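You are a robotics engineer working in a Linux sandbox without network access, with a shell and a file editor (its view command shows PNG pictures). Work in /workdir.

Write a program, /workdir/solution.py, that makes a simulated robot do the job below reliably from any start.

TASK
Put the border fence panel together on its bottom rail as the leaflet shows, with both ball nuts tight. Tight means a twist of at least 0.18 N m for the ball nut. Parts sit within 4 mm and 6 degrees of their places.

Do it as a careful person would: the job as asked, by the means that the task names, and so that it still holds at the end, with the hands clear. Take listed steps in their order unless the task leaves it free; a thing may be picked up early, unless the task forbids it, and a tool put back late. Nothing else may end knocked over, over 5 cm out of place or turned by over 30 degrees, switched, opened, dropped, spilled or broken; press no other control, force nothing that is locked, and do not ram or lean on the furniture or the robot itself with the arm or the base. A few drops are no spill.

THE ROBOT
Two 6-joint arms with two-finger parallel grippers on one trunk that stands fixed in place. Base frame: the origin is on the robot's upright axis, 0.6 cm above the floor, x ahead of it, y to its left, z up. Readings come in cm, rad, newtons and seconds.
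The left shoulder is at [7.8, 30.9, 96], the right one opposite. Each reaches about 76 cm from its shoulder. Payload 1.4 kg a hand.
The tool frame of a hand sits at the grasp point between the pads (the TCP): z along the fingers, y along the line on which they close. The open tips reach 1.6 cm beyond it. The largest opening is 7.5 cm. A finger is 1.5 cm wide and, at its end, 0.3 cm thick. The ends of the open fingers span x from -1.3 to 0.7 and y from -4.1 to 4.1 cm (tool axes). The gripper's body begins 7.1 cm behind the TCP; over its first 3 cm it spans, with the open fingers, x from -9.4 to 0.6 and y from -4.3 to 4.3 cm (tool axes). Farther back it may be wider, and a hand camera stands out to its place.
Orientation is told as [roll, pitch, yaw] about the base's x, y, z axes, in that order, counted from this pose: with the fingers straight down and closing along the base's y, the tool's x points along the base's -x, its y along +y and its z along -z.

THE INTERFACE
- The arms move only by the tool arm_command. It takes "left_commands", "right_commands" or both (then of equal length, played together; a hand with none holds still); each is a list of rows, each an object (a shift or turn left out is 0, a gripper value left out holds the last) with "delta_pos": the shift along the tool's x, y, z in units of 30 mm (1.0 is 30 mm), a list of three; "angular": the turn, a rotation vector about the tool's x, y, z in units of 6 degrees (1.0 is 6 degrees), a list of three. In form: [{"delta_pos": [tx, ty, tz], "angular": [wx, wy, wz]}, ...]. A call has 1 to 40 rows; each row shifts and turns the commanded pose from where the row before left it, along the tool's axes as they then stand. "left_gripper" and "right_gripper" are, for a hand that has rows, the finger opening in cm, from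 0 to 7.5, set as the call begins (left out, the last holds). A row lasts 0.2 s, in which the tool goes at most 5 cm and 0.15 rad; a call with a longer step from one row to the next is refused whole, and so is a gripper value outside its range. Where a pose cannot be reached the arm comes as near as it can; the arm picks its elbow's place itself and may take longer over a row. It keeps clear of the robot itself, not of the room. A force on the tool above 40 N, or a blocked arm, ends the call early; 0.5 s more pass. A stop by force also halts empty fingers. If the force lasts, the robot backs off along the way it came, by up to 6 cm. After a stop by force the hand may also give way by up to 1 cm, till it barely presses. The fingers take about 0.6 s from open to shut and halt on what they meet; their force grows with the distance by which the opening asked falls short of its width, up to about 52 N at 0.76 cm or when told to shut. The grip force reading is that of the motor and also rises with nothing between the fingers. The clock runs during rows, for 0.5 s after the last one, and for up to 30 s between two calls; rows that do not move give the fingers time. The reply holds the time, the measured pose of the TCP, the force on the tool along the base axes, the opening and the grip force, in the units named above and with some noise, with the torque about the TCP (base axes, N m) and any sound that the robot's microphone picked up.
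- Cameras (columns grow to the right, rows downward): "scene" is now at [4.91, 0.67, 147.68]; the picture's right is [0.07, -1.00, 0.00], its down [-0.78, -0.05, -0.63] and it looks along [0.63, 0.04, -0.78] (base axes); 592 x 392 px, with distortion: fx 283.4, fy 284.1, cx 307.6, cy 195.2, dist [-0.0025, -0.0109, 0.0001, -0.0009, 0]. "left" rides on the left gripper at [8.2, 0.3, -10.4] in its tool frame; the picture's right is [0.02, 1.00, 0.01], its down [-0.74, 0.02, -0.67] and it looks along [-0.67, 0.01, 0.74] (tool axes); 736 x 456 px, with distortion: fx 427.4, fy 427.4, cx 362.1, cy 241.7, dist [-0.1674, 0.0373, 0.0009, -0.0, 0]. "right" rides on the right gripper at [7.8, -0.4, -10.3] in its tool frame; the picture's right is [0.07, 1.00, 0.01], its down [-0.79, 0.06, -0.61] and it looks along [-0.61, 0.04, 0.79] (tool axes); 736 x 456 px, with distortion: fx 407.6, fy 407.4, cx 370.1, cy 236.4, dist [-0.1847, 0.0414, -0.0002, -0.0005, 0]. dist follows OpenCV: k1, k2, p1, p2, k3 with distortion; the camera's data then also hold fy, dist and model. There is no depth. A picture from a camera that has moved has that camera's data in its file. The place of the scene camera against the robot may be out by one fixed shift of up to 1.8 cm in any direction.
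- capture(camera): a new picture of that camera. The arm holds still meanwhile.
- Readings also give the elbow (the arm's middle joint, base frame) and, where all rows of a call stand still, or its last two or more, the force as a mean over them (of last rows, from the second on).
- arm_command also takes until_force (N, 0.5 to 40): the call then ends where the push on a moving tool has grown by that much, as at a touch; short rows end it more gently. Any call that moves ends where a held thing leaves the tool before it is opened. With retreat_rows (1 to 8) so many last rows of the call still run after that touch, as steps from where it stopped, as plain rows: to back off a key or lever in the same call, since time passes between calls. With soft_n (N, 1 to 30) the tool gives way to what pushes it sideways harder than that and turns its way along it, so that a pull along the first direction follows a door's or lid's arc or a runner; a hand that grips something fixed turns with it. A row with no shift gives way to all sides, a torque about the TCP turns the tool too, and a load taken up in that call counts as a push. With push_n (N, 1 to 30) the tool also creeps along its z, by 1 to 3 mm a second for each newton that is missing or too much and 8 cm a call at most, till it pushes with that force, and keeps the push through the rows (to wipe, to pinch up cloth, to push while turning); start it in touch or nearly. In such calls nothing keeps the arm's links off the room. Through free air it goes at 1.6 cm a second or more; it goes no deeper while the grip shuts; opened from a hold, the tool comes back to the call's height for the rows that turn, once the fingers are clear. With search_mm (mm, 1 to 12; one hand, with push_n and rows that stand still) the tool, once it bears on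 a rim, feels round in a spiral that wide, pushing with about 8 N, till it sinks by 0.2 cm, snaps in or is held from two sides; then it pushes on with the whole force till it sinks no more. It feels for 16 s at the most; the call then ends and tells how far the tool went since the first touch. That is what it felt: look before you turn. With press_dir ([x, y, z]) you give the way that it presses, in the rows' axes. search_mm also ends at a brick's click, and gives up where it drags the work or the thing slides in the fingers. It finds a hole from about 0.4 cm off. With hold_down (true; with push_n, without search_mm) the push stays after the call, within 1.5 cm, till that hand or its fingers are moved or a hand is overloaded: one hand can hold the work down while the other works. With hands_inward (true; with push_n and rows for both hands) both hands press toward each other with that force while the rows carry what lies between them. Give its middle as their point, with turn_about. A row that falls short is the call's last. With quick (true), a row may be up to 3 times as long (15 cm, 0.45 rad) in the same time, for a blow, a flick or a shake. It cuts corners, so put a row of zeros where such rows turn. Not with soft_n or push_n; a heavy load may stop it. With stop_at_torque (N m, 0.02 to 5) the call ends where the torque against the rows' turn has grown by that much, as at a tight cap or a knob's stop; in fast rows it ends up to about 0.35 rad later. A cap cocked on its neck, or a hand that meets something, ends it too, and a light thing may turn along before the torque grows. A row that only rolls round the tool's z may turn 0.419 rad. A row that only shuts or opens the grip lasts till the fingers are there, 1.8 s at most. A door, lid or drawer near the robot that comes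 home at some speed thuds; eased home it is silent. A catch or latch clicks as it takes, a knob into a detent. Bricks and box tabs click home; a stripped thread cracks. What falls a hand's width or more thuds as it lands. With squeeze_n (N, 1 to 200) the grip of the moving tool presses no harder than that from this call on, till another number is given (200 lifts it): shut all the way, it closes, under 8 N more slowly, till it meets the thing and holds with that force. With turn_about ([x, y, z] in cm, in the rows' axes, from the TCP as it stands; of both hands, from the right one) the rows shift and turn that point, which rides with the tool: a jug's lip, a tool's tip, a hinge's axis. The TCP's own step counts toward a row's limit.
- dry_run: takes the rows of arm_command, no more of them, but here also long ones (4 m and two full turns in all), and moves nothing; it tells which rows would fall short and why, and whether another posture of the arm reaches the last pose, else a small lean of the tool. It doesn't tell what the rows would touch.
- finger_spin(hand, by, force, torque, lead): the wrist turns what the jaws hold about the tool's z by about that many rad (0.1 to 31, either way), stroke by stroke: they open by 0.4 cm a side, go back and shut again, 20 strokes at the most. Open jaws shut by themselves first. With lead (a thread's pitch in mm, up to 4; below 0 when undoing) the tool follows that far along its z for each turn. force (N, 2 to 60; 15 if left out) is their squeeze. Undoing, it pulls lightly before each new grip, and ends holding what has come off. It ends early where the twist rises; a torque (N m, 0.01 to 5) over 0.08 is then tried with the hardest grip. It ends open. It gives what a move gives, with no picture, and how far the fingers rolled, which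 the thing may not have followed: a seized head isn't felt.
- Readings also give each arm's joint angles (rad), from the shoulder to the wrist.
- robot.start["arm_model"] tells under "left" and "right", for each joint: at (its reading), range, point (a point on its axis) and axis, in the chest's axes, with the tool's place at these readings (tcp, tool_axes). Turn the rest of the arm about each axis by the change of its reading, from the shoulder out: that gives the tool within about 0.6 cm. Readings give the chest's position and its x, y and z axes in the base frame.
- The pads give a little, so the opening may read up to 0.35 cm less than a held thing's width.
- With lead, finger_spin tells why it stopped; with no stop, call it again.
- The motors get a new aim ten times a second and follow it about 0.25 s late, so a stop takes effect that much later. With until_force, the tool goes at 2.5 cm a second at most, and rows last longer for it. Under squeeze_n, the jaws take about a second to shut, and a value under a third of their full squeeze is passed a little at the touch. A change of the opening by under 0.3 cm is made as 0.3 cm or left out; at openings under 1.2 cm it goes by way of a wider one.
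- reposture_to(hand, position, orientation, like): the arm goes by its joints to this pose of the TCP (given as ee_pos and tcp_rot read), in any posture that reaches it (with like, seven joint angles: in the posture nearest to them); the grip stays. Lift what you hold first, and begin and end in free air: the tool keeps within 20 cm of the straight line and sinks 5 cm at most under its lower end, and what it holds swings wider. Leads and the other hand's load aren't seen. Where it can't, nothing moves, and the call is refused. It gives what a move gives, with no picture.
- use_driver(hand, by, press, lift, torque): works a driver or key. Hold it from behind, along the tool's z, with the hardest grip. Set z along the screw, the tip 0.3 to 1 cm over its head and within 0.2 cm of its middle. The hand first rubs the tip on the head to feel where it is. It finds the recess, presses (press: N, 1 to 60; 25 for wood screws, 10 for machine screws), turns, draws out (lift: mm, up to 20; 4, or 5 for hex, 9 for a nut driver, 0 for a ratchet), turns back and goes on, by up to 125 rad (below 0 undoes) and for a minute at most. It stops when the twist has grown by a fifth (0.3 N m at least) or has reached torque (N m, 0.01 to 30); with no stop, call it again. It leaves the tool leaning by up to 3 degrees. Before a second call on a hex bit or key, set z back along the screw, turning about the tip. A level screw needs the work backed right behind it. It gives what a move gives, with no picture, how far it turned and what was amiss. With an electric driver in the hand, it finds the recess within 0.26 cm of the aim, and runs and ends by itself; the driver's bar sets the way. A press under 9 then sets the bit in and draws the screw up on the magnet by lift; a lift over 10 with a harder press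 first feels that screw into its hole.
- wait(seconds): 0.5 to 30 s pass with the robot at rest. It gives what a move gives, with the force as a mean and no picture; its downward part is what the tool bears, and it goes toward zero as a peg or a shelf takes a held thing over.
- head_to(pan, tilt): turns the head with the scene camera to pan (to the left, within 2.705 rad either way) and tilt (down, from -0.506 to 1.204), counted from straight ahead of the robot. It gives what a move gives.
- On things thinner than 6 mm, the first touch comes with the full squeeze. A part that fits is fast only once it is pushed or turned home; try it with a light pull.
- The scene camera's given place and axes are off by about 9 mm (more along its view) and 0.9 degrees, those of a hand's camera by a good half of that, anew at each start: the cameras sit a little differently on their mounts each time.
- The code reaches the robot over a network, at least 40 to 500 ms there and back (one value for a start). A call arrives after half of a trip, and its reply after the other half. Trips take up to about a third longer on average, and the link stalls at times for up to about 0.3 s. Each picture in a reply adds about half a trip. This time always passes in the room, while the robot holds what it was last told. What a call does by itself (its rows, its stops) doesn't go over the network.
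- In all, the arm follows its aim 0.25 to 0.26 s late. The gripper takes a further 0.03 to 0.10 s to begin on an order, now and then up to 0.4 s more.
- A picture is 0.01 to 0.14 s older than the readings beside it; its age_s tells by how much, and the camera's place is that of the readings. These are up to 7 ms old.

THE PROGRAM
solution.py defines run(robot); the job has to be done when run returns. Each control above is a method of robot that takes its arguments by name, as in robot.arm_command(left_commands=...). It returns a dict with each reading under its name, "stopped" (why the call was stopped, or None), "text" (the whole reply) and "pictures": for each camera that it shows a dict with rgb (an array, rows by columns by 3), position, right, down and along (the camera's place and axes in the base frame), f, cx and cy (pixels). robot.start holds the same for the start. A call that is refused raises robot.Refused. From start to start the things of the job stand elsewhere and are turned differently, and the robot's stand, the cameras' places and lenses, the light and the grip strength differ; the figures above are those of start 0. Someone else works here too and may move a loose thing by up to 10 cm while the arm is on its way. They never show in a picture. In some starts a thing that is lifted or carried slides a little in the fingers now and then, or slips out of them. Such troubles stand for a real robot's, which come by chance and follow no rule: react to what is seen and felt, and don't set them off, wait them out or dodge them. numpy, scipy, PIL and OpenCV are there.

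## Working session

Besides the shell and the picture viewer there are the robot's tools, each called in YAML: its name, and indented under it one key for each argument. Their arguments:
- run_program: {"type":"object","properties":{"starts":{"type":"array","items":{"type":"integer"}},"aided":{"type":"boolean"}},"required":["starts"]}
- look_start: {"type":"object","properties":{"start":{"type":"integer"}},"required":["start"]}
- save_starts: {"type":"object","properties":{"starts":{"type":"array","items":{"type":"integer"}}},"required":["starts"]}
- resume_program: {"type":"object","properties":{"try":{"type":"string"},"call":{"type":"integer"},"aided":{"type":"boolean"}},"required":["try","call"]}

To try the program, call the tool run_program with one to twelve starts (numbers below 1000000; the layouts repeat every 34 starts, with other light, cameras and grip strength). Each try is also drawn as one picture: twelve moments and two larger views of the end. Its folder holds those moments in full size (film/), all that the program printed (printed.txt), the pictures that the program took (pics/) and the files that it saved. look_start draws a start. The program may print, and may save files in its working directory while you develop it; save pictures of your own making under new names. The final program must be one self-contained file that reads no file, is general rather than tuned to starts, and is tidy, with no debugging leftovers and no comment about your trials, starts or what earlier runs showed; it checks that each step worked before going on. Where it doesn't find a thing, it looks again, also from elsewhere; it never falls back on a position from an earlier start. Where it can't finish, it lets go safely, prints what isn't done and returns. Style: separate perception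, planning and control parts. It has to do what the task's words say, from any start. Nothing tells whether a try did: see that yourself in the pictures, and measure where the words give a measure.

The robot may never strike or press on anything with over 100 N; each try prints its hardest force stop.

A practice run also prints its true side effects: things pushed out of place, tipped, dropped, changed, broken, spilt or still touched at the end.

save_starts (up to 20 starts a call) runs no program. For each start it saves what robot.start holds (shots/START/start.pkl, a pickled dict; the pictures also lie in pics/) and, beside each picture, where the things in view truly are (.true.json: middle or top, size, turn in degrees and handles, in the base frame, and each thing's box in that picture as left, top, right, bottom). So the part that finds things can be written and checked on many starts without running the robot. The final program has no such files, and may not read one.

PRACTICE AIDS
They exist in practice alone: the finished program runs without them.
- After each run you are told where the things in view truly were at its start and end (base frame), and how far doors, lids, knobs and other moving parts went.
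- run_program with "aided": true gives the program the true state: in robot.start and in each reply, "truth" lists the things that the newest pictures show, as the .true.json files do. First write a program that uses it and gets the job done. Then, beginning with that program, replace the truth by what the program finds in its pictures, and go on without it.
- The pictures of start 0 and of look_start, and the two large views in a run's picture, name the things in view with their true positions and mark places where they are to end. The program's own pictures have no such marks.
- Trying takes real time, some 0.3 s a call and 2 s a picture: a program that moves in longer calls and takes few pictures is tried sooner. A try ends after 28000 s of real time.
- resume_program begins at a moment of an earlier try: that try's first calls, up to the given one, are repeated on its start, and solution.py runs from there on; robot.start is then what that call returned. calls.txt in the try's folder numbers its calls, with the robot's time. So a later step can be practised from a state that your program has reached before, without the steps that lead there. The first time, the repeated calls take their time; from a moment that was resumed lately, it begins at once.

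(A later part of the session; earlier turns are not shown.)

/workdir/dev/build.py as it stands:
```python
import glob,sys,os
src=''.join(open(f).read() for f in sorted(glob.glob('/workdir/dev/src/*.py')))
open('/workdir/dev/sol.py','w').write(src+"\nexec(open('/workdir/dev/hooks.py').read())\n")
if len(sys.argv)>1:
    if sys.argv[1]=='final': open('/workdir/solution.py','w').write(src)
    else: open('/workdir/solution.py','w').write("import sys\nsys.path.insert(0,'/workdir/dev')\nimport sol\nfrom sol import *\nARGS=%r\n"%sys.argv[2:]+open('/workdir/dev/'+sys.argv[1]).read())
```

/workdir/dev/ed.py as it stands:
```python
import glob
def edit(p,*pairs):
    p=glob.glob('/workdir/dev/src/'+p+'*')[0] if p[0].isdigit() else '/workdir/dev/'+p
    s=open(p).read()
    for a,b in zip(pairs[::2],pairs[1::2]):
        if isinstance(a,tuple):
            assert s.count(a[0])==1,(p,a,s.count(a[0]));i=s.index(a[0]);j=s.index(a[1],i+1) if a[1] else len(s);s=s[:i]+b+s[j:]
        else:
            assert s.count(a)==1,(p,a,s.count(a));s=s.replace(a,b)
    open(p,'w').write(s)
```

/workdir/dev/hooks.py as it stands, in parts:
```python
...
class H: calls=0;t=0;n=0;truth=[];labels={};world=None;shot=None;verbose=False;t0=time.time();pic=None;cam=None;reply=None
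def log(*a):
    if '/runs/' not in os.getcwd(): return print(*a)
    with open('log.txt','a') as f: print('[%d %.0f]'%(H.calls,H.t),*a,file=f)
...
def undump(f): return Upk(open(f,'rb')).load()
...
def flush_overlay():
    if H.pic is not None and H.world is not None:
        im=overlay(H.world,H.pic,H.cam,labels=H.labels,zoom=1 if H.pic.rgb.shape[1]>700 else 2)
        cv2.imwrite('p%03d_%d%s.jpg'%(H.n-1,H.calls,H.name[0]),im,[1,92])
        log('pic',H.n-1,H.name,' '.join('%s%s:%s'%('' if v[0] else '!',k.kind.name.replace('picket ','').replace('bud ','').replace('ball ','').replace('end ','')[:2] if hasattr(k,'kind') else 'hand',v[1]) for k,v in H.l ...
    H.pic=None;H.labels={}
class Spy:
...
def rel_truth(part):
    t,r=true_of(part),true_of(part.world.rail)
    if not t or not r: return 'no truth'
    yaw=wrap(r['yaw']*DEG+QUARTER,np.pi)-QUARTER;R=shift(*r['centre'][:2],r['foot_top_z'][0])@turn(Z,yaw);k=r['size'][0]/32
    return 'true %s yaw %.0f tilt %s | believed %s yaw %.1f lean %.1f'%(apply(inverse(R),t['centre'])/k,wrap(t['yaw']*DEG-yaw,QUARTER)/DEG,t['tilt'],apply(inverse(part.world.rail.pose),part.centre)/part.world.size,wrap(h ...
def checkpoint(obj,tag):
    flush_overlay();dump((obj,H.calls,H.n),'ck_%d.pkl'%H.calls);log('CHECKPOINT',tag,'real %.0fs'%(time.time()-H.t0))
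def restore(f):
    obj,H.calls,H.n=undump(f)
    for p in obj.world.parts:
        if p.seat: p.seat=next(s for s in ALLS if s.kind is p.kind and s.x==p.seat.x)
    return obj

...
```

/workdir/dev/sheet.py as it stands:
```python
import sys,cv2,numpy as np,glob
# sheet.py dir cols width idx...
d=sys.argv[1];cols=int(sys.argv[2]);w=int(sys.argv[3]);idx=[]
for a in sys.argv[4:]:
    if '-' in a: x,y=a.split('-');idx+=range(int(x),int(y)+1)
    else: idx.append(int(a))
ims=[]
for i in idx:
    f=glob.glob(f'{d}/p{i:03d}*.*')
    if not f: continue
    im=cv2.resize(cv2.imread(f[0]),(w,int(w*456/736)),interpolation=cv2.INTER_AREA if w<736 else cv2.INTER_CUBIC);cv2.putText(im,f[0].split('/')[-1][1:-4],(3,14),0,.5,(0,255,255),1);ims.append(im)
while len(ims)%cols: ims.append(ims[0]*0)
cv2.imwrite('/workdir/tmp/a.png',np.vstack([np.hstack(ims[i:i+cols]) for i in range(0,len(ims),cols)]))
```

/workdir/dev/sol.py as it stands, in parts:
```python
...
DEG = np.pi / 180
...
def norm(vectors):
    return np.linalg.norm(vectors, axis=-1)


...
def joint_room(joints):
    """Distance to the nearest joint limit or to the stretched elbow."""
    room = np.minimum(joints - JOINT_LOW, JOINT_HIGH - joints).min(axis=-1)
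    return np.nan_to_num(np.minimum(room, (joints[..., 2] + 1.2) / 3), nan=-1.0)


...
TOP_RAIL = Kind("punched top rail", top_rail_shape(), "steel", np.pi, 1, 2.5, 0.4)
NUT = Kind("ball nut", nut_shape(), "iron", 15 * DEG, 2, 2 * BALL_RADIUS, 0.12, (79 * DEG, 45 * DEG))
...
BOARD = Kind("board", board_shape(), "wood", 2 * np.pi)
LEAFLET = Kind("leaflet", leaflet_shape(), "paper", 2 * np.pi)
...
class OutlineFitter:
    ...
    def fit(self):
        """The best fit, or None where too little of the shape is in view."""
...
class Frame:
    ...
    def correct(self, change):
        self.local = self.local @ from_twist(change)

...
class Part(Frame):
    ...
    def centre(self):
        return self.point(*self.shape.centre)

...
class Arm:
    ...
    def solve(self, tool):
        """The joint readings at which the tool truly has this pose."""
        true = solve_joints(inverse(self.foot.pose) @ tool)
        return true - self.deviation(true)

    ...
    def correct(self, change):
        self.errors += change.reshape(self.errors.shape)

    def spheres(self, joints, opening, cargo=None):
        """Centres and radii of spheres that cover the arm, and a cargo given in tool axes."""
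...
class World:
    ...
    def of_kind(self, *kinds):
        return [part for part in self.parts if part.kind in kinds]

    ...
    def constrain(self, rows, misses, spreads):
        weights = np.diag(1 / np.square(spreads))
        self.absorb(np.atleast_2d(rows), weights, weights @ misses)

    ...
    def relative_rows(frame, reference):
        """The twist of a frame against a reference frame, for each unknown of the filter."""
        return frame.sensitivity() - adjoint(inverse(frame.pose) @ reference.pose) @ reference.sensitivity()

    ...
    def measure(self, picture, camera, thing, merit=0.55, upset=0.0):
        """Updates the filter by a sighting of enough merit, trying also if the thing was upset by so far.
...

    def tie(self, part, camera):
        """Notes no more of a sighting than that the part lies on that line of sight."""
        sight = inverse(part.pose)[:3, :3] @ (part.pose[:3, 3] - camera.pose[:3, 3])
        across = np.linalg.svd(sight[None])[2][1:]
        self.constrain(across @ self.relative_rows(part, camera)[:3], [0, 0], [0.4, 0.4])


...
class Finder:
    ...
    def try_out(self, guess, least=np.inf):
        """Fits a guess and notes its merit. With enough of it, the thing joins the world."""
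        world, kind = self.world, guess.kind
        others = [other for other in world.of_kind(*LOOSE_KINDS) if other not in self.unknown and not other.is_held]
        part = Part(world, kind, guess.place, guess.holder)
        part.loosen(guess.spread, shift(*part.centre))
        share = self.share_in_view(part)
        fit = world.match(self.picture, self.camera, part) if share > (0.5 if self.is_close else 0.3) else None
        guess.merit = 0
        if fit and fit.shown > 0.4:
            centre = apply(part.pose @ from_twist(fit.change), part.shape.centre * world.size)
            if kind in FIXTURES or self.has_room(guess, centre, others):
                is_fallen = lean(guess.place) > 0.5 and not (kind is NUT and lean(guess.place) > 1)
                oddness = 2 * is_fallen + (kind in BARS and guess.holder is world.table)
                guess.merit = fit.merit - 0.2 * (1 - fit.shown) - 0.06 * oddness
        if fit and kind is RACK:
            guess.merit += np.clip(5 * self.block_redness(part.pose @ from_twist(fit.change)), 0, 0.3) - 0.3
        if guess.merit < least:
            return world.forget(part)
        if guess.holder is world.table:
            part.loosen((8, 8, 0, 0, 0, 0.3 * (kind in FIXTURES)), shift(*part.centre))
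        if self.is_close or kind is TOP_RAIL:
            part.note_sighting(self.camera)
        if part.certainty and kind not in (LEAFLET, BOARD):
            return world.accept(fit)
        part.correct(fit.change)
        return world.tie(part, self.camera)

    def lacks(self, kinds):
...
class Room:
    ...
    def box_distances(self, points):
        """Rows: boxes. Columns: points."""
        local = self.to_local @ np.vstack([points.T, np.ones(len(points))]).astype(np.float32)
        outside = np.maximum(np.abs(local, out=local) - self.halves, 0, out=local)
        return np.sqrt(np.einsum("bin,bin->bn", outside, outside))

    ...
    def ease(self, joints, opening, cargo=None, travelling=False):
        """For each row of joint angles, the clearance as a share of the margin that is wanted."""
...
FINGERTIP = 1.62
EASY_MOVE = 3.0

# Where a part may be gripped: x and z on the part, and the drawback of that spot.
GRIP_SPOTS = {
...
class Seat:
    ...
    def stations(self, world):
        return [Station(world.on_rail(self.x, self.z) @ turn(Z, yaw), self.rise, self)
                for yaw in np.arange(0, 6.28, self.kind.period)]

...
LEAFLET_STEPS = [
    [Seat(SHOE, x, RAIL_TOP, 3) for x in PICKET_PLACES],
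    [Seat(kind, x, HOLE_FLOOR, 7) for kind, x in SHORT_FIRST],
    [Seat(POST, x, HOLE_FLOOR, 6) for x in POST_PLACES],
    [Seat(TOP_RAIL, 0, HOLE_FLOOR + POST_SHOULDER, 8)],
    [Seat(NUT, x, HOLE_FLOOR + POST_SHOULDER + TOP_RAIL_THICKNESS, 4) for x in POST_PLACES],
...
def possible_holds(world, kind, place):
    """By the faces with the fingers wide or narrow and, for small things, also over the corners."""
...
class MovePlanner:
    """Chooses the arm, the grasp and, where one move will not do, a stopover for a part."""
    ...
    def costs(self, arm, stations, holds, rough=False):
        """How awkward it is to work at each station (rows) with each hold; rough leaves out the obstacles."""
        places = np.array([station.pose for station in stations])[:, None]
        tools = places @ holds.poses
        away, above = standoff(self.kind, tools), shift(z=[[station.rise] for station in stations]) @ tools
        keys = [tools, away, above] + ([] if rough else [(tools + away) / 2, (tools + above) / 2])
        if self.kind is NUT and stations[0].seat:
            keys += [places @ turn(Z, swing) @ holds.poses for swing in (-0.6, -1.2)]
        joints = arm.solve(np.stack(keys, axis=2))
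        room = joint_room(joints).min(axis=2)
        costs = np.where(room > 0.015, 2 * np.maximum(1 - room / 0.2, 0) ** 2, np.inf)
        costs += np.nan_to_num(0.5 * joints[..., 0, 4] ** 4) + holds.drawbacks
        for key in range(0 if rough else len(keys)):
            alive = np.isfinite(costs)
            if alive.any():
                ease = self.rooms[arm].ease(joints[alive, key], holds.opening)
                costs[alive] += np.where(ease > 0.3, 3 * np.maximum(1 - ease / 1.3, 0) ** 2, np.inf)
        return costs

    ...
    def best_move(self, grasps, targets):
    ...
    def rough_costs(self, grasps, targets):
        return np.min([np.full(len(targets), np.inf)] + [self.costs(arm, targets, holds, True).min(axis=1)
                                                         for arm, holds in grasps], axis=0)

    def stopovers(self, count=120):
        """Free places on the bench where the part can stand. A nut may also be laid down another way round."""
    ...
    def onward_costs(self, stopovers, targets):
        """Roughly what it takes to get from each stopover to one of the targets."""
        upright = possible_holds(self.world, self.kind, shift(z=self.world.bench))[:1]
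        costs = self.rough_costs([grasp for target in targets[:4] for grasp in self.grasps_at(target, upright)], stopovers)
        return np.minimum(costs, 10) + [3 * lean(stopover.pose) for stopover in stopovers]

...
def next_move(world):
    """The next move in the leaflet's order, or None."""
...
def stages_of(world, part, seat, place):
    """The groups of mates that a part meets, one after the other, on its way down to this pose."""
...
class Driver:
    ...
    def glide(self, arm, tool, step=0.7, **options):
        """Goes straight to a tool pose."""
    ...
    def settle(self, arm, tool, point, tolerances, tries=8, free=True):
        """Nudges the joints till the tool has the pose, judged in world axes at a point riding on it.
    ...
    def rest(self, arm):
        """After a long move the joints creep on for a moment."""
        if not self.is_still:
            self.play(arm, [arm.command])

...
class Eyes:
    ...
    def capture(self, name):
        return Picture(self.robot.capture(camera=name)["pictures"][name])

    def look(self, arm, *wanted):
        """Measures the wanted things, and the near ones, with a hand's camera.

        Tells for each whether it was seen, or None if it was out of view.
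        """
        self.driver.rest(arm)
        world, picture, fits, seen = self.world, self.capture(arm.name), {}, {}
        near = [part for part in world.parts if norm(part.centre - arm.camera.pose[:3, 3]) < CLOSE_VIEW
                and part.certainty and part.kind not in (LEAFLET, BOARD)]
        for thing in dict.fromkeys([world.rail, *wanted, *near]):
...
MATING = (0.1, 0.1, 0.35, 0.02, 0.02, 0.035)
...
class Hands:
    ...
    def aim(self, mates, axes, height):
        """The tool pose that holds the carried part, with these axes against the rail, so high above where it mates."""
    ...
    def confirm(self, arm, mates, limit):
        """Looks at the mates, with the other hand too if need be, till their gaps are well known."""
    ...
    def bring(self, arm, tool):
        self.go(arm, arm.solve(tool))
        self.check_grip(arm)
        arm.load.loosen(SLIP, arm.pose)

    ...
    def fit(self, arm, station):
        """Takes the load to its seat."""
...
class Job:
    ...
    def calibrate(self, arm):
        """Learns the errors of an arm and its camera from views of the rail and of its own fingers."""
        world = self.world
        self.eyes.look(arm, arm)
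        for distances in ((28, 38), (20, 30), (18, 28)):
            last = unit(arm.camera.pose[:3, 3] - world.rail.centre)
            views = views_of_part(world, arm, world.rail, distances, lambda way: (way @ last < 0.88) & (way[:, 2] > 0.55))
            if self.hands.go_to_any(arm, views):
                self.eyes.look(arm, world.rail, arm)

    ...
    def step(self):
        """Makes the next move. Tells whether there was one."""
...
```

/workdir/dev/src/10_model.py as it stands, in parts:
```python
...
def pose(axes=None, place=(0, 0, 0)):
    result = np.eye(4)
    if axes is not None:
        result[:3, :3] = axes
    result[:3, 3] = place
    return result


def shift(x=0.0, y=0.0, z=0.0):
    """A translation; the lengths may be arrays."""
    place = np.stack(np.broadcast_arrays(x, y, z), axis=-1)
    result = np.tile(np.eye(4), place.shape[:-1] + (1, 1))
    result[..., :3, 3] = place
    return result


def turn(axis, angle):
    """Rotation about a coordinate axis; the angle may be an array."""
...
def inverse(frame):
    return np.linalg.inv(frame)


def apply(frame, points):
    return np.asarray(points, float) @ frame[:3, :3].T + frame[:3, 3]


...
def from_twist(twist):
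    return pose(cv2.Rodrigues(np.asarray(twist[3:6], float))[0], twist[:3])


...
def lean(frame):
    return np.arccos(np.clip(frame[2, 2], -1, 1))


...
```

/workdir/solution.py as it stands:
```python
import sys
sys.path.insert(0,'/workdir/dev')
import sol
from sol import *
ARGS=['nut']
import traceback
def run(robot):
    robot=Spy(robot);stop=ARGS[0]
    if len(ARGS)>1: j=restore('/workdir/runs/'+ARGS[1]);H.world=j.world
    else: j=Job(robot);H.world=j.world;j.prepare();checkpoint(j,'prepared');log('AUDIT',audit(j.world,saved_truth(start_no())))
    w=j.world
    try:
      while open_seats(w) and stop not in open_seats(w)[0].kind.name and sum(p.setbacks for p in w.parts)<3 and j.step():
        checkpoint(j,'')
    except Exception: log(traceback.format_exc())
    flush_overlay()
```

View /workdir/runs/024_start12/film.png

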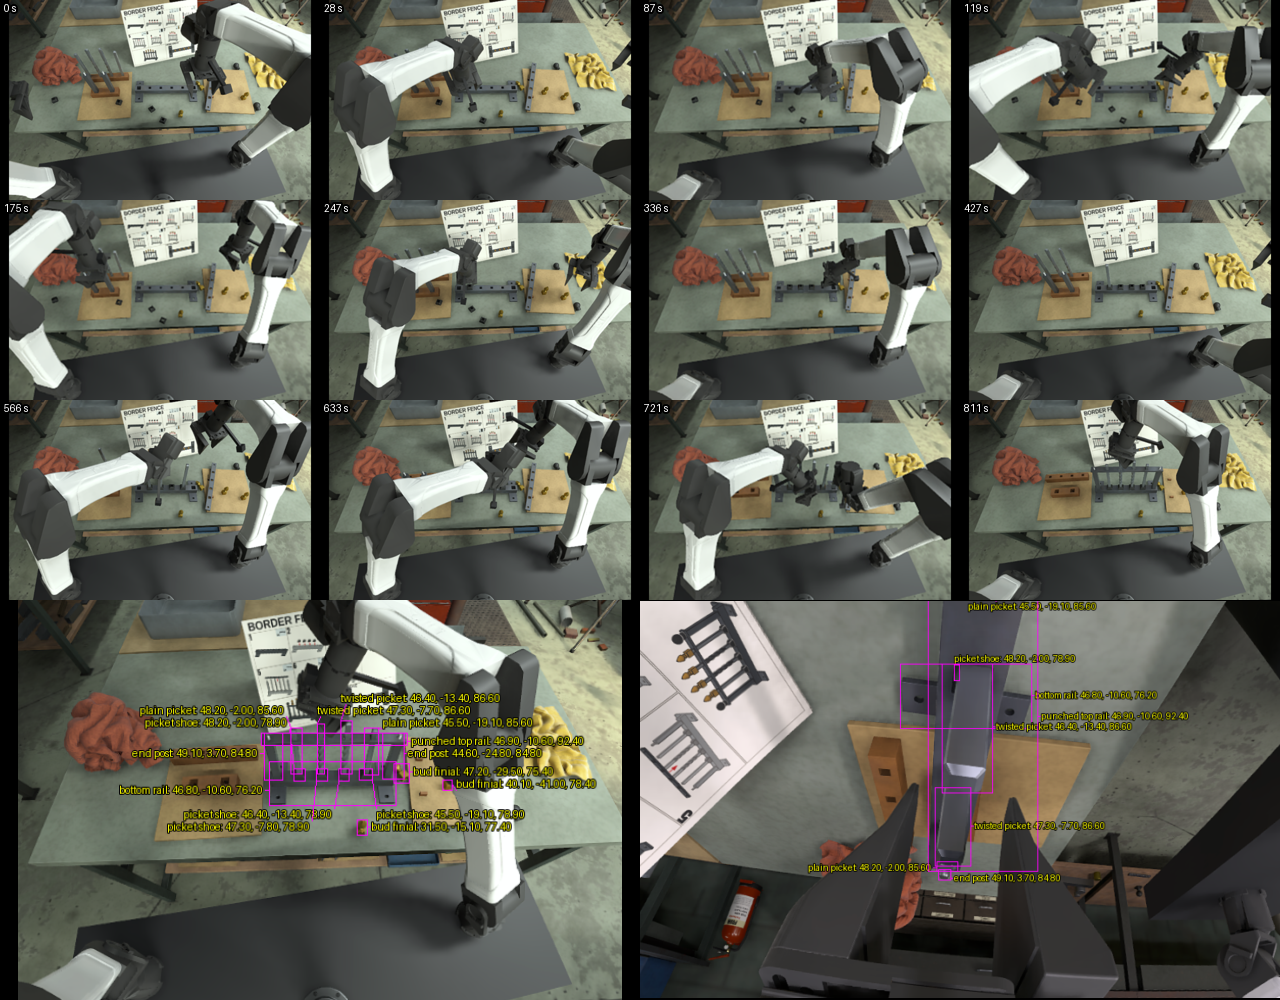

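```bash
cd /workdir/dev; cat > /tmp/q.py <<'E'
import sys;sys.path.insert(0,'/workdir/dev')
from sol import *
import time
j=restore('/workdir/runs/024_start8/ck_562.pkl');t=time.time();m=next_move(j.world);print(m and (m.part.kind.name,m.cost,m.target.seat),time.time()-t)
print([(p.kind.name,p.centre.round(),p.certainty) for p in j.world.parts])
E
OMP_NUM_THREADS=1 python3 /tmp/q.py; ls /workdir/runs/024_start8 | grep -v "^p[0-9]\|^ck" ; cat > e8.py <<'E'
def run(robot):
    try:
        for i in range(80):
            r=robot.wait(seconds=30)
            if i%10==9 or r['stopped'] or r['time']>1750: print(i,r['time'],r['stopped'],r['text'].split('head pan')[-1][20:200])
            if r['time']>1900: break
    except BaseException as e: print('EXC',type(e),type(e).__mro__,e)
E
python3 build.py e8.py
```

```text
None 0.4561645984649658
[('bottom rail', array([47., 13., 77.]), 2), ('leaflet', array([73., 13., 86.]), 2), ('bar rack', array([36., 45., 77.]), 2), ('board', array([ 46., -19.,  76.]), 2), ('end post', array([37., 46., 85.]), 2), ('plain picket', array([46., 21., 86.]), 2), ('twisted picket', array([47., 45., 87.]), 2), ('twisted picket', array([48., 39., 87.]), 2), ('picket shoe', array([46., 22., 79.]), 2), ('picket shoe', array([47., 16., 79.]), 2), ('end post', array([36., 49., 85.]), 0), ('picket shoe', array([27., 41., 80.]), 2), ('punched top rail', array([ 46., -14.,  77.]), 2), ('bud finial', array([ 45., -22.,  79.]), 2), ('bud finial', array([ 44., -31.,  79.]), 2), ('bud finial', array([ 35., -26.,  79.]), 2), ('bud finial', array([ 54., -17.,  79.]), 2), ('picket shoe', array([64., 49., 76.]), 2), ('ball nut', array([ 33., -36.,  77.]), 2), ('end post', array([39., 37., 85.]), 1)]
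calls.txt
film
film.png
joints.txt
log.txt
pics
printed.txt
raw
solution.py
```

run_program:
  starts: [8]
  aided: true

```text
start 8: the program ran to its end; ended at 1907 s after 62 calls; force stops 0; side effects: none; picture: runs/025_start8/film.png
truly, at the start (base frame, cm): bottom rail middle [46.4, 10.3, 76.4], turned -80.0 degrees; picket shoe middle [24.8, 42.3, 76.4], turned 7.0 degrees; plain picket middle [44.7, 52.4, 85.6], turned 100.0 degrees; bud finial middle [42.5, -29.5, 78.6], turned 57.0 degrees; picket shoe middle [62.2, 50.0, 75.4], turned -27.0 degrees; twisted picket middle [45.1, 46.4, 86.7], turned -81.0 degrees; bud finial middle [33.8, -24.7, 78.6], turned -82.0 degrees; picket shoe middle [28.0, 13.4, 75.4], turned 62.0 degrees; twisted picket middle [45.6, 40.4, 86.7], turned 95.0 degrees; bud finial middle [43.3, -20.9, 78.6], turned 123.0 degrees; picket shoe middle [28.5, 22.2, 75.4], turned 160.0 degrees; plain picket middle [46.1, 34.4, 85.6], turned 8.0 degrees; bud finial middle [52.6, -16.1, 78.6], turned 167.0 degrees; end post middle [35.2, 46.7, 84.8], turned 95.0 degrees; end post middle [35.9, 38.4, 84.8], turned -87.0 degrees; punched top rail middle [44.1, -13.1, 77.2], turned -169.0 degrees
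truly, at the end (base frame, cm): bottom rail middle [46.4, 10.3, 76.4], turned -80.0 degrees; picket shoe middle [24.8, 42.3, 76.4], turned 7.0 degrees; plain picket middle [44.7, 52.4, 85.6], turned 100.0 degrees; bud finial middle [42.5, -29.5, 78.6], turned 57.0 degrees; picket shoe middle [62.2, 50.0, 75.4], turned -27.0 degrees; twisted picket middle [45.1, 46.4, 86.7], turned -81.0 degrees; bud finial middle [33.8, -24.7, 78.6], turned -82.0 degrees; picket shoe middle [28.0, 13.4, 75.4], turned 62.0 degrees; twisted picket middle [45.6, 40.4, 86.7], turned 95.0 degrees; bud finial middle [43.3, -20.9, 78.6], turned 123.0 degrees; picket shoe middle [28.5, 22.2, 75.4], turned 160.0 degrees; plain picket middle [46.1, 34.4, 85.6], turned 8.0 degrees; bud finial middle [52.6, -16.1, 78.6], turned 167.0 degrees; end post middle [35.2, 46.7, 84.8], turned 95.0 degrees; end post middle [35.9, 38.4, 84.8], turned -87.0 degrees; punched top rail middle [44.1, -13.1, 77.2], turned -169.0 degrees
9 307.5 None 6]
19 614.9 None 6]
29 922.7 None 6]
39 1230.2 None 6]
49 1537.8 None 6]
56 1753.0 None 6]
57 1783.8 None 6]
58 1814.6 None 6]
59 1845.4 None 6]
60 1876.2 None 6]
61 1907.0 None 6]
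```

```bash
cd /workdir/dev
cat > e9.py <<'E'
import traceback
def run(robot):
    robot=Spy(robot);j=restore('/workdir/runs/'+ARGS[0]);H.world=w=j.world;h=j.hands;d=j.driver
    try:
        for p in w.of_kind(NUT): log(p.centre,lean(p.pose)/DEG,p.pose[:3,2],p.certainty)
        while True:
            j.step();checkpoint(j,'')
            m=next_move(w)
            if m.part.is_held and m.target.seat: break
        arm,part,st=m.arm,m.part,m.target
        mates=stages_of(w,part,st.seat,st.pose)[0];axes=inverse(w.rail.pose)@st.pose
        h.bring(arm,h.aim(mates,axes,2.5));d.glide(arm,h.aim(mates,axes,.9));watcher,things=h.confirm(arm,mates,.05)
        log('doubt',mates[0].doubt,rel_truth(part),rel_truth(mates[0].base))
        d.settle(arm,h.aim(mates,axes,.4),mates[0].here,MATING,5)
        j.eyes.look(watcher,*things);log(rel_truth(part));checkpoint(j,'above')
        d.glide(arm,h.aim(mates,axes,-1.2),.3,free=False)
        j.eyes.look(watcher,*things);log(rel_truth(part),mates[0].here-mates[0].there);checkpoint(j,'on')
        log([t for t in H.truth if 'nut' in t['name']])
    except Exception: log(traceback.format_exc())
    flush_overlay()
E
python3 build.py e9.py 024_start12/ck_451.pkl
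```

```text
(no output)
```

resume_program:
  try: "024_start12"
  call: 451
  aided: true

```text
start 12: the program ran to its end; ended at 836 s after 18 calls; force stops 0; side effects: fence ball1 is still touched; picture: runs/026_start12/film.png
truly, at the start (base frame, cm): bottom rail middle [46.8, -10.6, 76.2], turned -99.0 degrees; picket shoe middle [37.3, -1.4, 75.2], turned 117.0 degrees; plain picket middle [60.6, 29.4, 85.3], turned 84.0 degrees; bud finial middle [31.5, -15.1, 77.4], turned 165.0 degrees; picket shoe middle [51.2, 49.5, 75.2], turned -159.0 degrees; twisted picket middle [60.0, 23.4, 86.3], turned 79.0 degrees; bud finial middle [35.2, -50.3, 78.4], turned -179.0 degrees; picket shoe middle [43.5, 14.8, 76.1], turned 156.0 degrees; twisted picket middle [59.4, 17.5, 86.3], turned -94.0 degrees; bud finial middle [40.1, -41.0, 78.4], turned 86.0 degrees; picket shoe middle [30.2, -6.0, 75.2], turned -124.0 degrees; plain picket middle [58.8, 11.6, 85.3], turned -2.0 degrees; bud finial middle [47.2, -29.5, 75.4], turned 109.0 degrees; end post middle [50.4, 25.5, 84.5], turned -97.0 degrees; end post middle [49.6, 17.3, 84.5], turned -3.0 degrees; punched top rail middle [45.5, -35.3, 77.0], turned 155.0 degrees
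truly, at the end (base frame, cm): bottom rail middle [46.8, -10.6, 76.2], turned -99.0 degrees; picket shoe middle [46.4, -13.4, 78.9], turned 171.0 degrees; plain picket middle [45.5, -19.1, 85.6], turned 81.0 degrees; bud finial middle [31.5, -15.1, 77.4], turned 165.0 degrees; picket shoe middle [48.2, -2.0, 78.9], turned 171.0 degrees; twisted picket middle [47.3, -7.7, 86.6], turned 81.0 degrees; bud finial middle [35.2, -50.3, 78.4], turned -179.0 degrees; picket shoe middle [45.5, -19.1, 78.9], turned 172.0 degrees; twisted picket middle [46.4, -13.4, 86.6], turned -99.0 degrees; bud finial middle [40.1, -41.0, 78.4], turned 86.0 degrees; picket shoe middle [47.3, -7.8, 78.9], turned -99.0 degrees; plain picket middle [48.2, -2.0, 85.6], turned -9.0 degrees; bud finial middle [47.2, -29.5, 75.4], turned 109.0 degrees; end post middle [49.1, 3.7, 84.8], turned -99.0 degrees; end post middle [44.6, -24.8, 84.8], turned -9.0 degrees; punched top rail middle [46.9, -10.6, 92.4], turned -99.0 degrees
```

```bash
cd /workdir/runs; d=$(ls -d 026*); echo $d; cut -c1-260 $d/log.txt
```

```text
026_start12
[451 0] [ 28.2  -56.73  75.74] 79.6762429899576 [0.98 0.02 0.18] 2
[451 0] [ 55.71 -56.55  75.77] 80.8225684165129 [0.98 0.1  0.16] 2
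[452 0] MOVE ball nut right [ 55.71 -56.55  75.77] cost 1.5 hold [-0.39  0.02  2.66] tilt 103 [ 34.49 -10.1   75.39]
[452 0] pic 98 scene !bo:0.95/6 !ba:0.77/4 !bo:0.86/1 !fi:0.93/0 !fi:0.48/0 !fi:0.62/0
[455 819] pic 99 right nu:0.71/11
[458 822] pic 100 right nu:0.73/19
[459 824]    settle 1 0.99 [ 0.59  0.16 -0.09] -> [ 0.17 -0.1   0.17] F [-1.  -0.7  1.2]
[464 830]    settle 4 0.98 [-0.04  0.16 -0.  ] -> [-0.01  0.02 -0.1 ] F [-0.2  0.3  0. ]
[469 835] pic 101 right nu:0.80/15
[469 835] CHECKPOINT  real 878s
[469 835] Traceback (most recent call last):
  File "solution.py", line 14, in run
    if m.part.is_held and m.target.seat: break
       ^^^^^^
AttributeError: 'NoneType' object has no attribute 'part'
```

```bash
cd /workdir/dev; cat > /tmp/q.py <<'E'
import sys;sys.path.insert(0,'/workdir/dev')
from sol import *
import time
j=restore('/workdir/runs/026_start12/ck_469.pkl');w=j.world
p=w.arms['right'].load;print(p.local,lean(p.pose)/DEG,p.pose)
mp=MovePlanner(w,p);so=mp.stopovers();r=mp.rough_costs(mp.grasps,so);print(len(so),np.sort(r)[:10])
tg=LEAFLET_STEPS[4][0].stations(w);print(np.sort(mp.onward_costs(so,tg))[:10])
for i in range(3):
  t=time.time();m=next_move(w);print(m and (m.cost,m.target.pose[:3,3]),time.time()-t)
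j=restore('/workdir/runs/024_start16/ck_373.pkl');w=j.world
p=w.of_kind(TOP_RAIL)[0];mp=MovePlanner(w,p);print(p.certainty,[(a.name,len(h.poses),h.drawbacks[0]) for a,h in mp.grasps])
tg=LEAFLET_STEPS[3][0].stations(w);print(mp.rough_costs(mp.grasps,tg),mp.best_move(mp.grasps,tg))
so=mp.stopovers();print(len(so),np.sort(mp.rough_costs(mp.grasps,so))[:10])
E
OMP_NUM_THREADS=1 python3 /tmp/q.py; python3 sheet.py /workdir/runs/026_start12 2 640 100 101
```

```text
[[ 0.22  0.12 -0.97  2.2 ]
 [-0.08  0.99  0.1  -0.3 ]
 [ 0.97  0.06  0.23 -0.17]
 [ 0.    0.    0.    1.  ]] 82.48026611100173 [[  0.14  -0.11   0.98  55.9 ]
 [ -0.07   0.99   0.13 -55.85]
 [ -0.99  -0.09   0.13  79.34]
 [  0.     0.     0.     1.  ]]
120 [0.   0.   0.   0.01 0.01 0.01 0.01 0.01 0.01 0.01]
[0.   0.   0.   0.   0.   0.   0.   0.   0.01 0.01]
None 1.501035451889038
None 1.501690149307251
None 1.4722418785095215
2 []
[inf inf] None
14 [inf inf inf inf inf inf inf inf inf inf]
```

View /workdir/tmp/a.png

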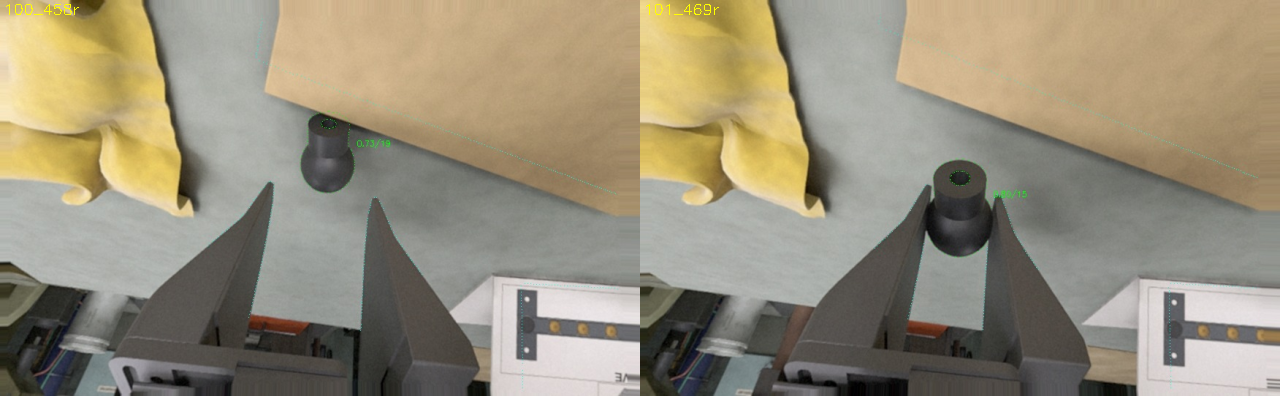

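```bash
cd /workdir/dev; cat > /tmp/q.py <<'E'
import sys;sys.path.insert(0,'/workdir/dev')
from sol import *
import time
j=restore('/workdir/runs/024_start16/ck_373.pkl');w=j.world
p=w.of_kind(TOP_RAIL)[0];mp=MovePlanner(w,p);print(p.pose,w.bench)
print([(q.kind.name,q.centre.round(),q.certainty) for q in w.parts if norm(q.centre-p.centre)<20])
hs=possible_holds(w,p.kind,p.pose)[0];arm=w.arms['right'];T=p.pose@hs.poses;q=arm.solve(T);ok=joint_room(q)>.1;print(len(T),ok.sum())
r=mp.rooms[arm];e=r.ease(q[ok],hs.opening);print(np.sort(e)[-10:]);i=e.argmax()
c,ra=arm.spheres(q[ok][i],hs.opening);D=(r.box_distances(c)-ra)/r.cares;b,s=np.unravel_index(D.argmin(),D.shape);print(b,s,D.min(),c[s],r.halves[b].T,len(w.clutter))
E
OMP_NUM_THREADS=1 python3 /tmp/q.py;python3 sheet.py /workdir/runs/024_start16 1 1100 0
```

```text
[[ -0.99   0.15   0.    39.36]
 [ -0.15  -0.99  -0.   -28.08]
 [  0.    -0.     1.    76.38]
 [  0.     0.     0.     1.  ]] 74.26554390158908
[('board', array([ 39., -36.,  78.]), 2), ('punched top rail', array([ 39., -28.,  77.]), 2), ('ball nut', array([ 50., -14.,  76.]), 2), ('bud finial', array([ 41., -35.,  78.]), 2), ('end post', array([ 37., -16.,  84.]), 2), ('plain picket', array([ 37., -11.,  85.]), 2), ('picket shoe', array([ 37., -11.,  79.]), 2)]
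352 107
[-2.11 -2.11 -2.11 -2.11 -2.11 -2.11 -2.11 -2.11 -2.11 -2.11]
35 34 -1.05539923923262 [ 42.38 -25.08  78.96] [[13.03 13.46  0.44]] 23
```

View /workdir/tmp/a.png

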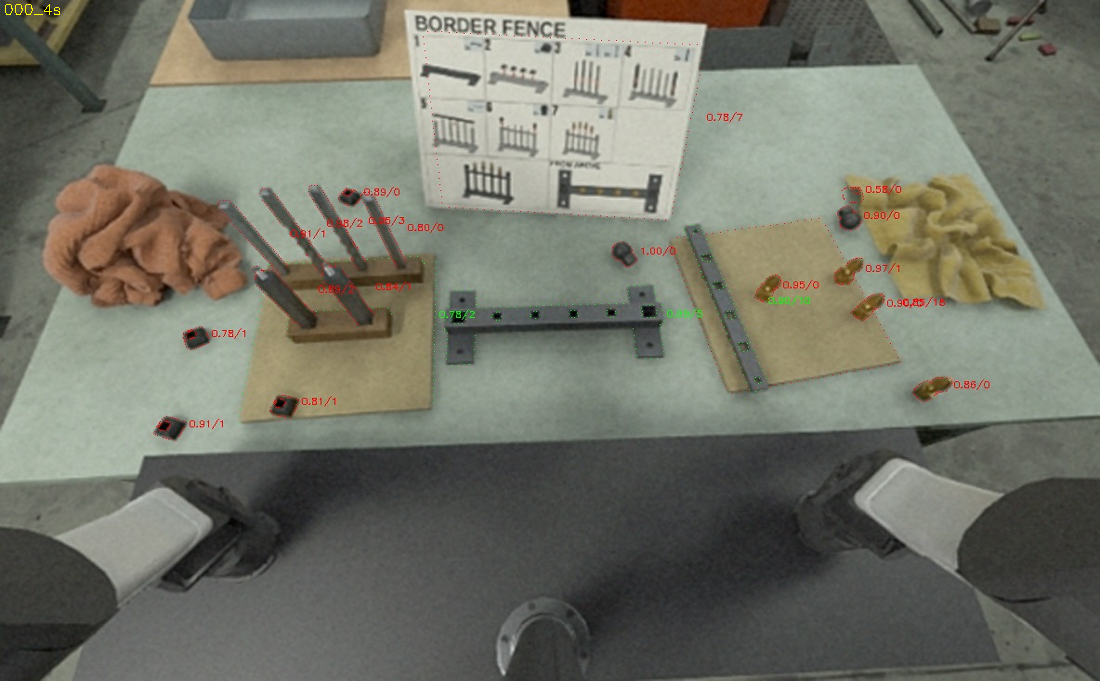

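```bash
cd /workdir/dev; cat > /tmp/q.py <<'E'
import sys;sys.path.insert(0,'/workdir/dev')
from sol import *
last=None
for i in range(1,81):
    w=undump('/workdir/runs/024_start16/raw/%03d.pkl'%i)['world'];b=w.of_kind(BOARD)[0];v=np.r_[b.centre,lean(b.pose)/DEG,w.bench,lean(w.table.pose)/DEG,w.of_kind(LEAFLET)[0].centre]
    if last is None or abs(v-last).max()>.3: print(i,v,np.sqrt(np.diag(w.covariance)[b.slot]),np.linalg.eigvalsh(w.covariance)[0]);last=v
E
OMP_NUM_THREADS=1 python3 /tmp/q.py; grep " pic [0-9] \| pic 1[0-2] " /workdir/runs/024_start8/log.txt | cut -c1-150; python3 sheet.py /workdir/runs/024_start8 3 520 0-8
```

```text
1 [ 39.98 -36.44  77.93   2.33  74.22   0.03  68.03  -4.24  86.25] [1.27 1.19 0.03 0.   0.   0.3 ] -2.2613843059497133e-15
3 [ 39.61 -36.69  77.61   2.32  73.91   0.02  67.64  -4.47  85.92] [1.03 1.01 0.03 0.   0.   0.3 ] -1.1427699068766132e-15
4 [ 39.1  -35.67  78.44   2.31  74.71   0.01  66.77  -4.39  86.69] [0.93 0.96 0.03 0.   0.   0.3 ] -1.7265086943230233e-16
7 [ 39.01 -35.37  78.07   2.34  74.37   0.05  66.67  -4.21  86.31] [0.78 0.81 0.03 0.   0.   0.3 ] -2.4170581989900564e-16
8 [ 39.07 -35.69  77.99   2.33  74.29   0.04  66.81  -4.37  86.24] [0.73 0.79 0.03 0.   0.   0.3 ] -5.102829775640494e-16
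12 [ 38.77 -35.47  77.94   2.33  74.25   0.05  66.5   -4.21  86.17] [0.69 0.73 0.03 0.   0.   0.3 ] -1.1866496740805736e-16
13 [ 39.34 -35.52  78.09   2.33  74.38   0.04  67.01  -4.26  86.34] [0.68 0.71 0.03 0.   0.   0.3 ] -4.651314473110523e-16
14 [ 39.36 -35.88  78.     2.32  74.31   0.04  67.08  -4.63  86.27] [0.64 0.59 0.03 0.   0.   0.3 ] -2.7026524239237183e-16
17 [ 39.15 -35.66  78.02   2.34  74.33   0.05  66.73  -4.44  86.27] [0.59 0.56 0.03 0.   0.   0.3 ] -7.668008965958242e-16
21 [ 39.48 -35.35  78.22   2.33  74.51   0.04  67.02  -4.17  86.46] [0.51 0.49 0.03 0.   0.   0.3 ] -2.0837708570452253e-16
55 [ 39.09 -35.45  78.1    2.33  74.41   0.06  66.78  -4.31  86.34] [0.5  0.48 0.03 0.   0.   0.3 ] -4.4589966942728184e-17
[4 13] pic 0 scene bo:0.90/2 !le:0.88/5 ba:0.79/5 !bo:0.80/3 !po:0.90/2 !po:0.89/2 !pl:0.99/1 !tw:0.96/1 !tw:0.92/0 !tw:0.87/1 pu:0.90/12 !fi:0.95/0 !
[6 20] pic 1 left hand:0.78/4 pl:0.99/4
[9 28] pic 2 left bo:0.97/24 hand:0.97/3 sh:0.94/2 sh:0.93/3
[12 35] pic 3 left bo:0.96/11 hand:0.98/2 sh:1.00/3 sh:0.97/9 sh:0.70/3
[15 44] pic 4 left bo:0.95/21 hand:0.91/2 ba:0.76/14 !pu:0.61/8 fi:0.68/4
[18 78] pic 5 right hand:0.75/5
[21 87] pic 6 right bo:0.98/8 hand:0.98/7 !pu:0.35/17 fi:0.98/1
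[24 98] pic 7 right bo:0.91/3 hand:0.97/2 !pu:0.57/21 fi:0.90/12
[27 105] pic 8 right bo:0.91/3 hand:0.88/1 !pu:0.57/18 fi:0.93/2 fi:0.92/9
[30 115] pic 9 left !ba:0.24/11
[31 115] pic 10 scene bo:0.86/2 !ba:0.23/11 !bo:0.85/1 sh:0.97/6 po:0.78/5 pl:0.78/5
[34 130] pic 11 left !bo:0.27/13
[35 130] pic 12 scene !bo:0.89/2 !ba:0.32/14 !bo:0.86/1
```

View /workdir/tmp/a.png

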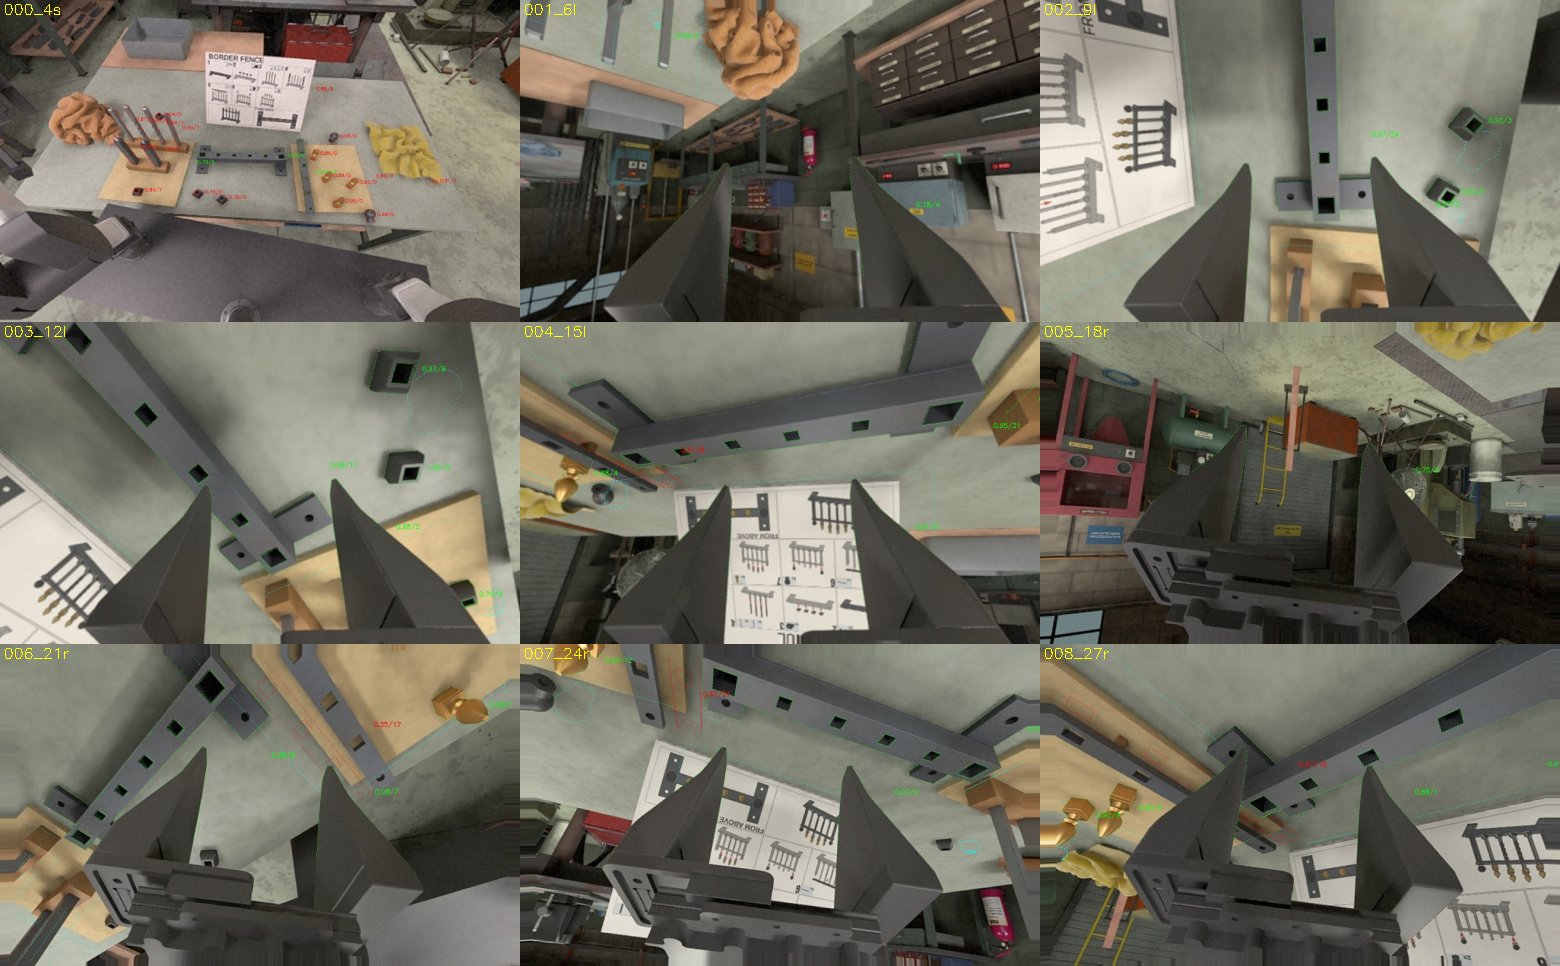

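```bash
cd /workdir/dev; python3 - <<'E'
from ed import edit
edit('40',"""        part.correct(fit.change)
        return world.tie(part, self.camera)
""","""        return world.tie(part, self.camera, fit)
""")
edit('30',("    def tie(self, part, camera):",None),'''    def tie(self, part, camera, fit):
        """Notes no more of a sighting than the part's heading, and that it lies on that line of sight."""
        eye, axes = camera.pose[:3, 3], part.pose[:3, :3]
        sight = apply(part.pose @ from_twist(fit.change), part.shape.centre * part.size) - eye
        spot = eye + sight * (part.centre - eye)[2] / sight[2]
        place = shift(*spot) @ turn(Z, axes[2] @ fit.change[3:6]) @ shift(*-part.centre) @ part.pose
        part.local = inverse(part.parent.pose) @ place
        across = np.linalg.svd((sight @ axes)[None])[2][1:]
        self.constrain(across @ self.relative_rows(part, camera)[:3], [0, 0], [0.4, 0.4])
''')
edit('52',"""        room = joint_room(joints).min(axis=2)
""","""        lowest = (tools[..., 2, :3] @ HAND_BULGES.T + tools[..., 2, 3:]).min(axis=-1)
        room = joint_room(joints).min(axis=2) * (lowest > self.world.bench + 2.3)
""","EASY_MOVE = 3.0\n","EASY_MOVE = 3.0\nHAND_BULGES = np.array([(9.2, 0, -11.5), (-8.0, 0, -7.1), (-4.4, 0, -18)])\n")
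edit('65',"""    def look(self, arm, *wanted):
""",'''    def glance(self, arm, *things):
        """Measures these things with a hand's camera, and heeds nothing else."""
        self.driver.rest(arm)
        picture = self.capture(arm.name)
        for thing in things:
            self.world.measure(picture, arm.camera, thing, 0.62)

    def look(self, arm, *wanted):
''')
edit('80',"self.eyes.look(arm, arm)","self.eyes.glance(arm, arm)","self.eyes.look(arm, world.rail, arm)","self.eyes.glance(arm, world.rail, arm)")
edit('e9.py',"""            j.step();checkpoint(j,'')
            m=next_move(w)
            if m.part.is_held and m.target.seat: break
""","""            m=next_move(w)
            if m.part.is_held and m.target.seat: break
            j.step();checkpoint(j,'')
""")
E
tail -n 2 ../runs/026_start12/calls.txt; python3 build.py e9.py 026_start12/ck_469.pkl
```

```text
468 835.2 s arm_command
469 835.4 s capture
```

resume_program:
  try: "026_start12"
  call: 469
  aided: true

```text
start 12: the program ran to its end; ended at 836 s after 0 calls; force stops 0; side effects: fence ball1 is still touched; picture: runs/027_start12/film.png
truly, at the start (base frame, cm): bottom rail middle [46.8, -10.6, 76.2], turned -99.0 degrees; picket shoe middle [37.3, -1.4, 75.2], turned 117.0 degrees; plain picket middle [60.6, 29.4, 85.3], turned 84.0 degrees; bud finial middle [31.5, -15.1, 77.4], turned 165.0 degrees; picket shoe middle [51.2, 49.5, 75.2], turned -159.0 degrees; twisted picket middle [60.0, 23.4, 86.3], turned 79.0 degrees; bud finial middle [35.2, -50.3, 78.4], turned -179.0 degrees; picket shoe middle [43.5, 14.8, 76.1], turned 156.0 degrees; twisted picket middle [59.4, 17.5, 86.3], turned -94.0 degrees; bud finial middle [40.1, -41.0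, 78.4], turned 86.0 degrees; picket shoe middle [30.2, -6.0, 75.2], turned -124.0 degrees; plain picket middle [58.8, 11.6, 85.3], turned -2.0 degrees; bud finial middle [47.2, -29.5, 75.4], turned 109.0 degrees; end post middle [50.4, 25.5, 84.5], turned -97.0 degrees; end post middle [49.6, 17.3, 84.5], turned -3.0 degrees; punched top rail middle [45.5, -35.3, 77.0], turned 155.0 degrees
truly, at the end (base frame, cm): bottom rail middle [46.8, -10.6, 76.2], turned -99.0 degrees; picket shoe middle [46.4, -13.4, 78.9], turned 171.0 degrees; plain picket middle [45.5, -19.1, 85.6], turned 81.0 degrees; bud finial middle [31.5, -15.1, 77.4], turned 165.0 degrees; picket shoe middle [48.2, -2.0, 78.9], turned 171.0 degrees; twisted picket middle [47.3, -7.7, 86.6], turned 81.0 degrees; bud finial middle [35.2, -50.3, 78.4], turned -179.0 degrees; picket shoe middle [45.5, -19.1, 78.9], turned 172.0 degrees; twisted picket middle [46.4, -13.4, 86.6], turned -99.0 degrees; bud finial middle [40.1, -41.0, 78.4], turned 86.0 degrees; picket shoe middle [47.3, -7.8, 78.9], turned -99.0 degrees; plain picket middle [48.2, -2.0, 85.6], turned -9.0 degrees; bud finial middle [47.2, -29.5, 75.4], turned 109.0 degrees; end post middle [49.1, 3.7, 84.8], turned -99.0 degrees; end post middle [44.6, -24.8, 84.8], turned -9.0 degrees; punched top rail middle [46.9, -10.6, 92.4], turned -99.0 degrees
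```

```bash
cd /workdir/runs; d=$(ls -d 027*); echo $d; cut -c1-360 $d/log.txt
```

```text
027_start12
[469 0] [ 28.17 -56.73  75.73] 79.68082215527825 [0.98 0.02 0.18] 2
[469 0] [ 58.06 -55.57  79.63] 82.48026611100173 [0.98 0.13 0.13] 2
[469 0] Traceback (most recent call last):
  File "solution.py", line 13, in run
    if m.part.is_held and m.target.seat: break
       ^^^^^^
AttributeError: 'NoneType' object has no attribute 'part'
```

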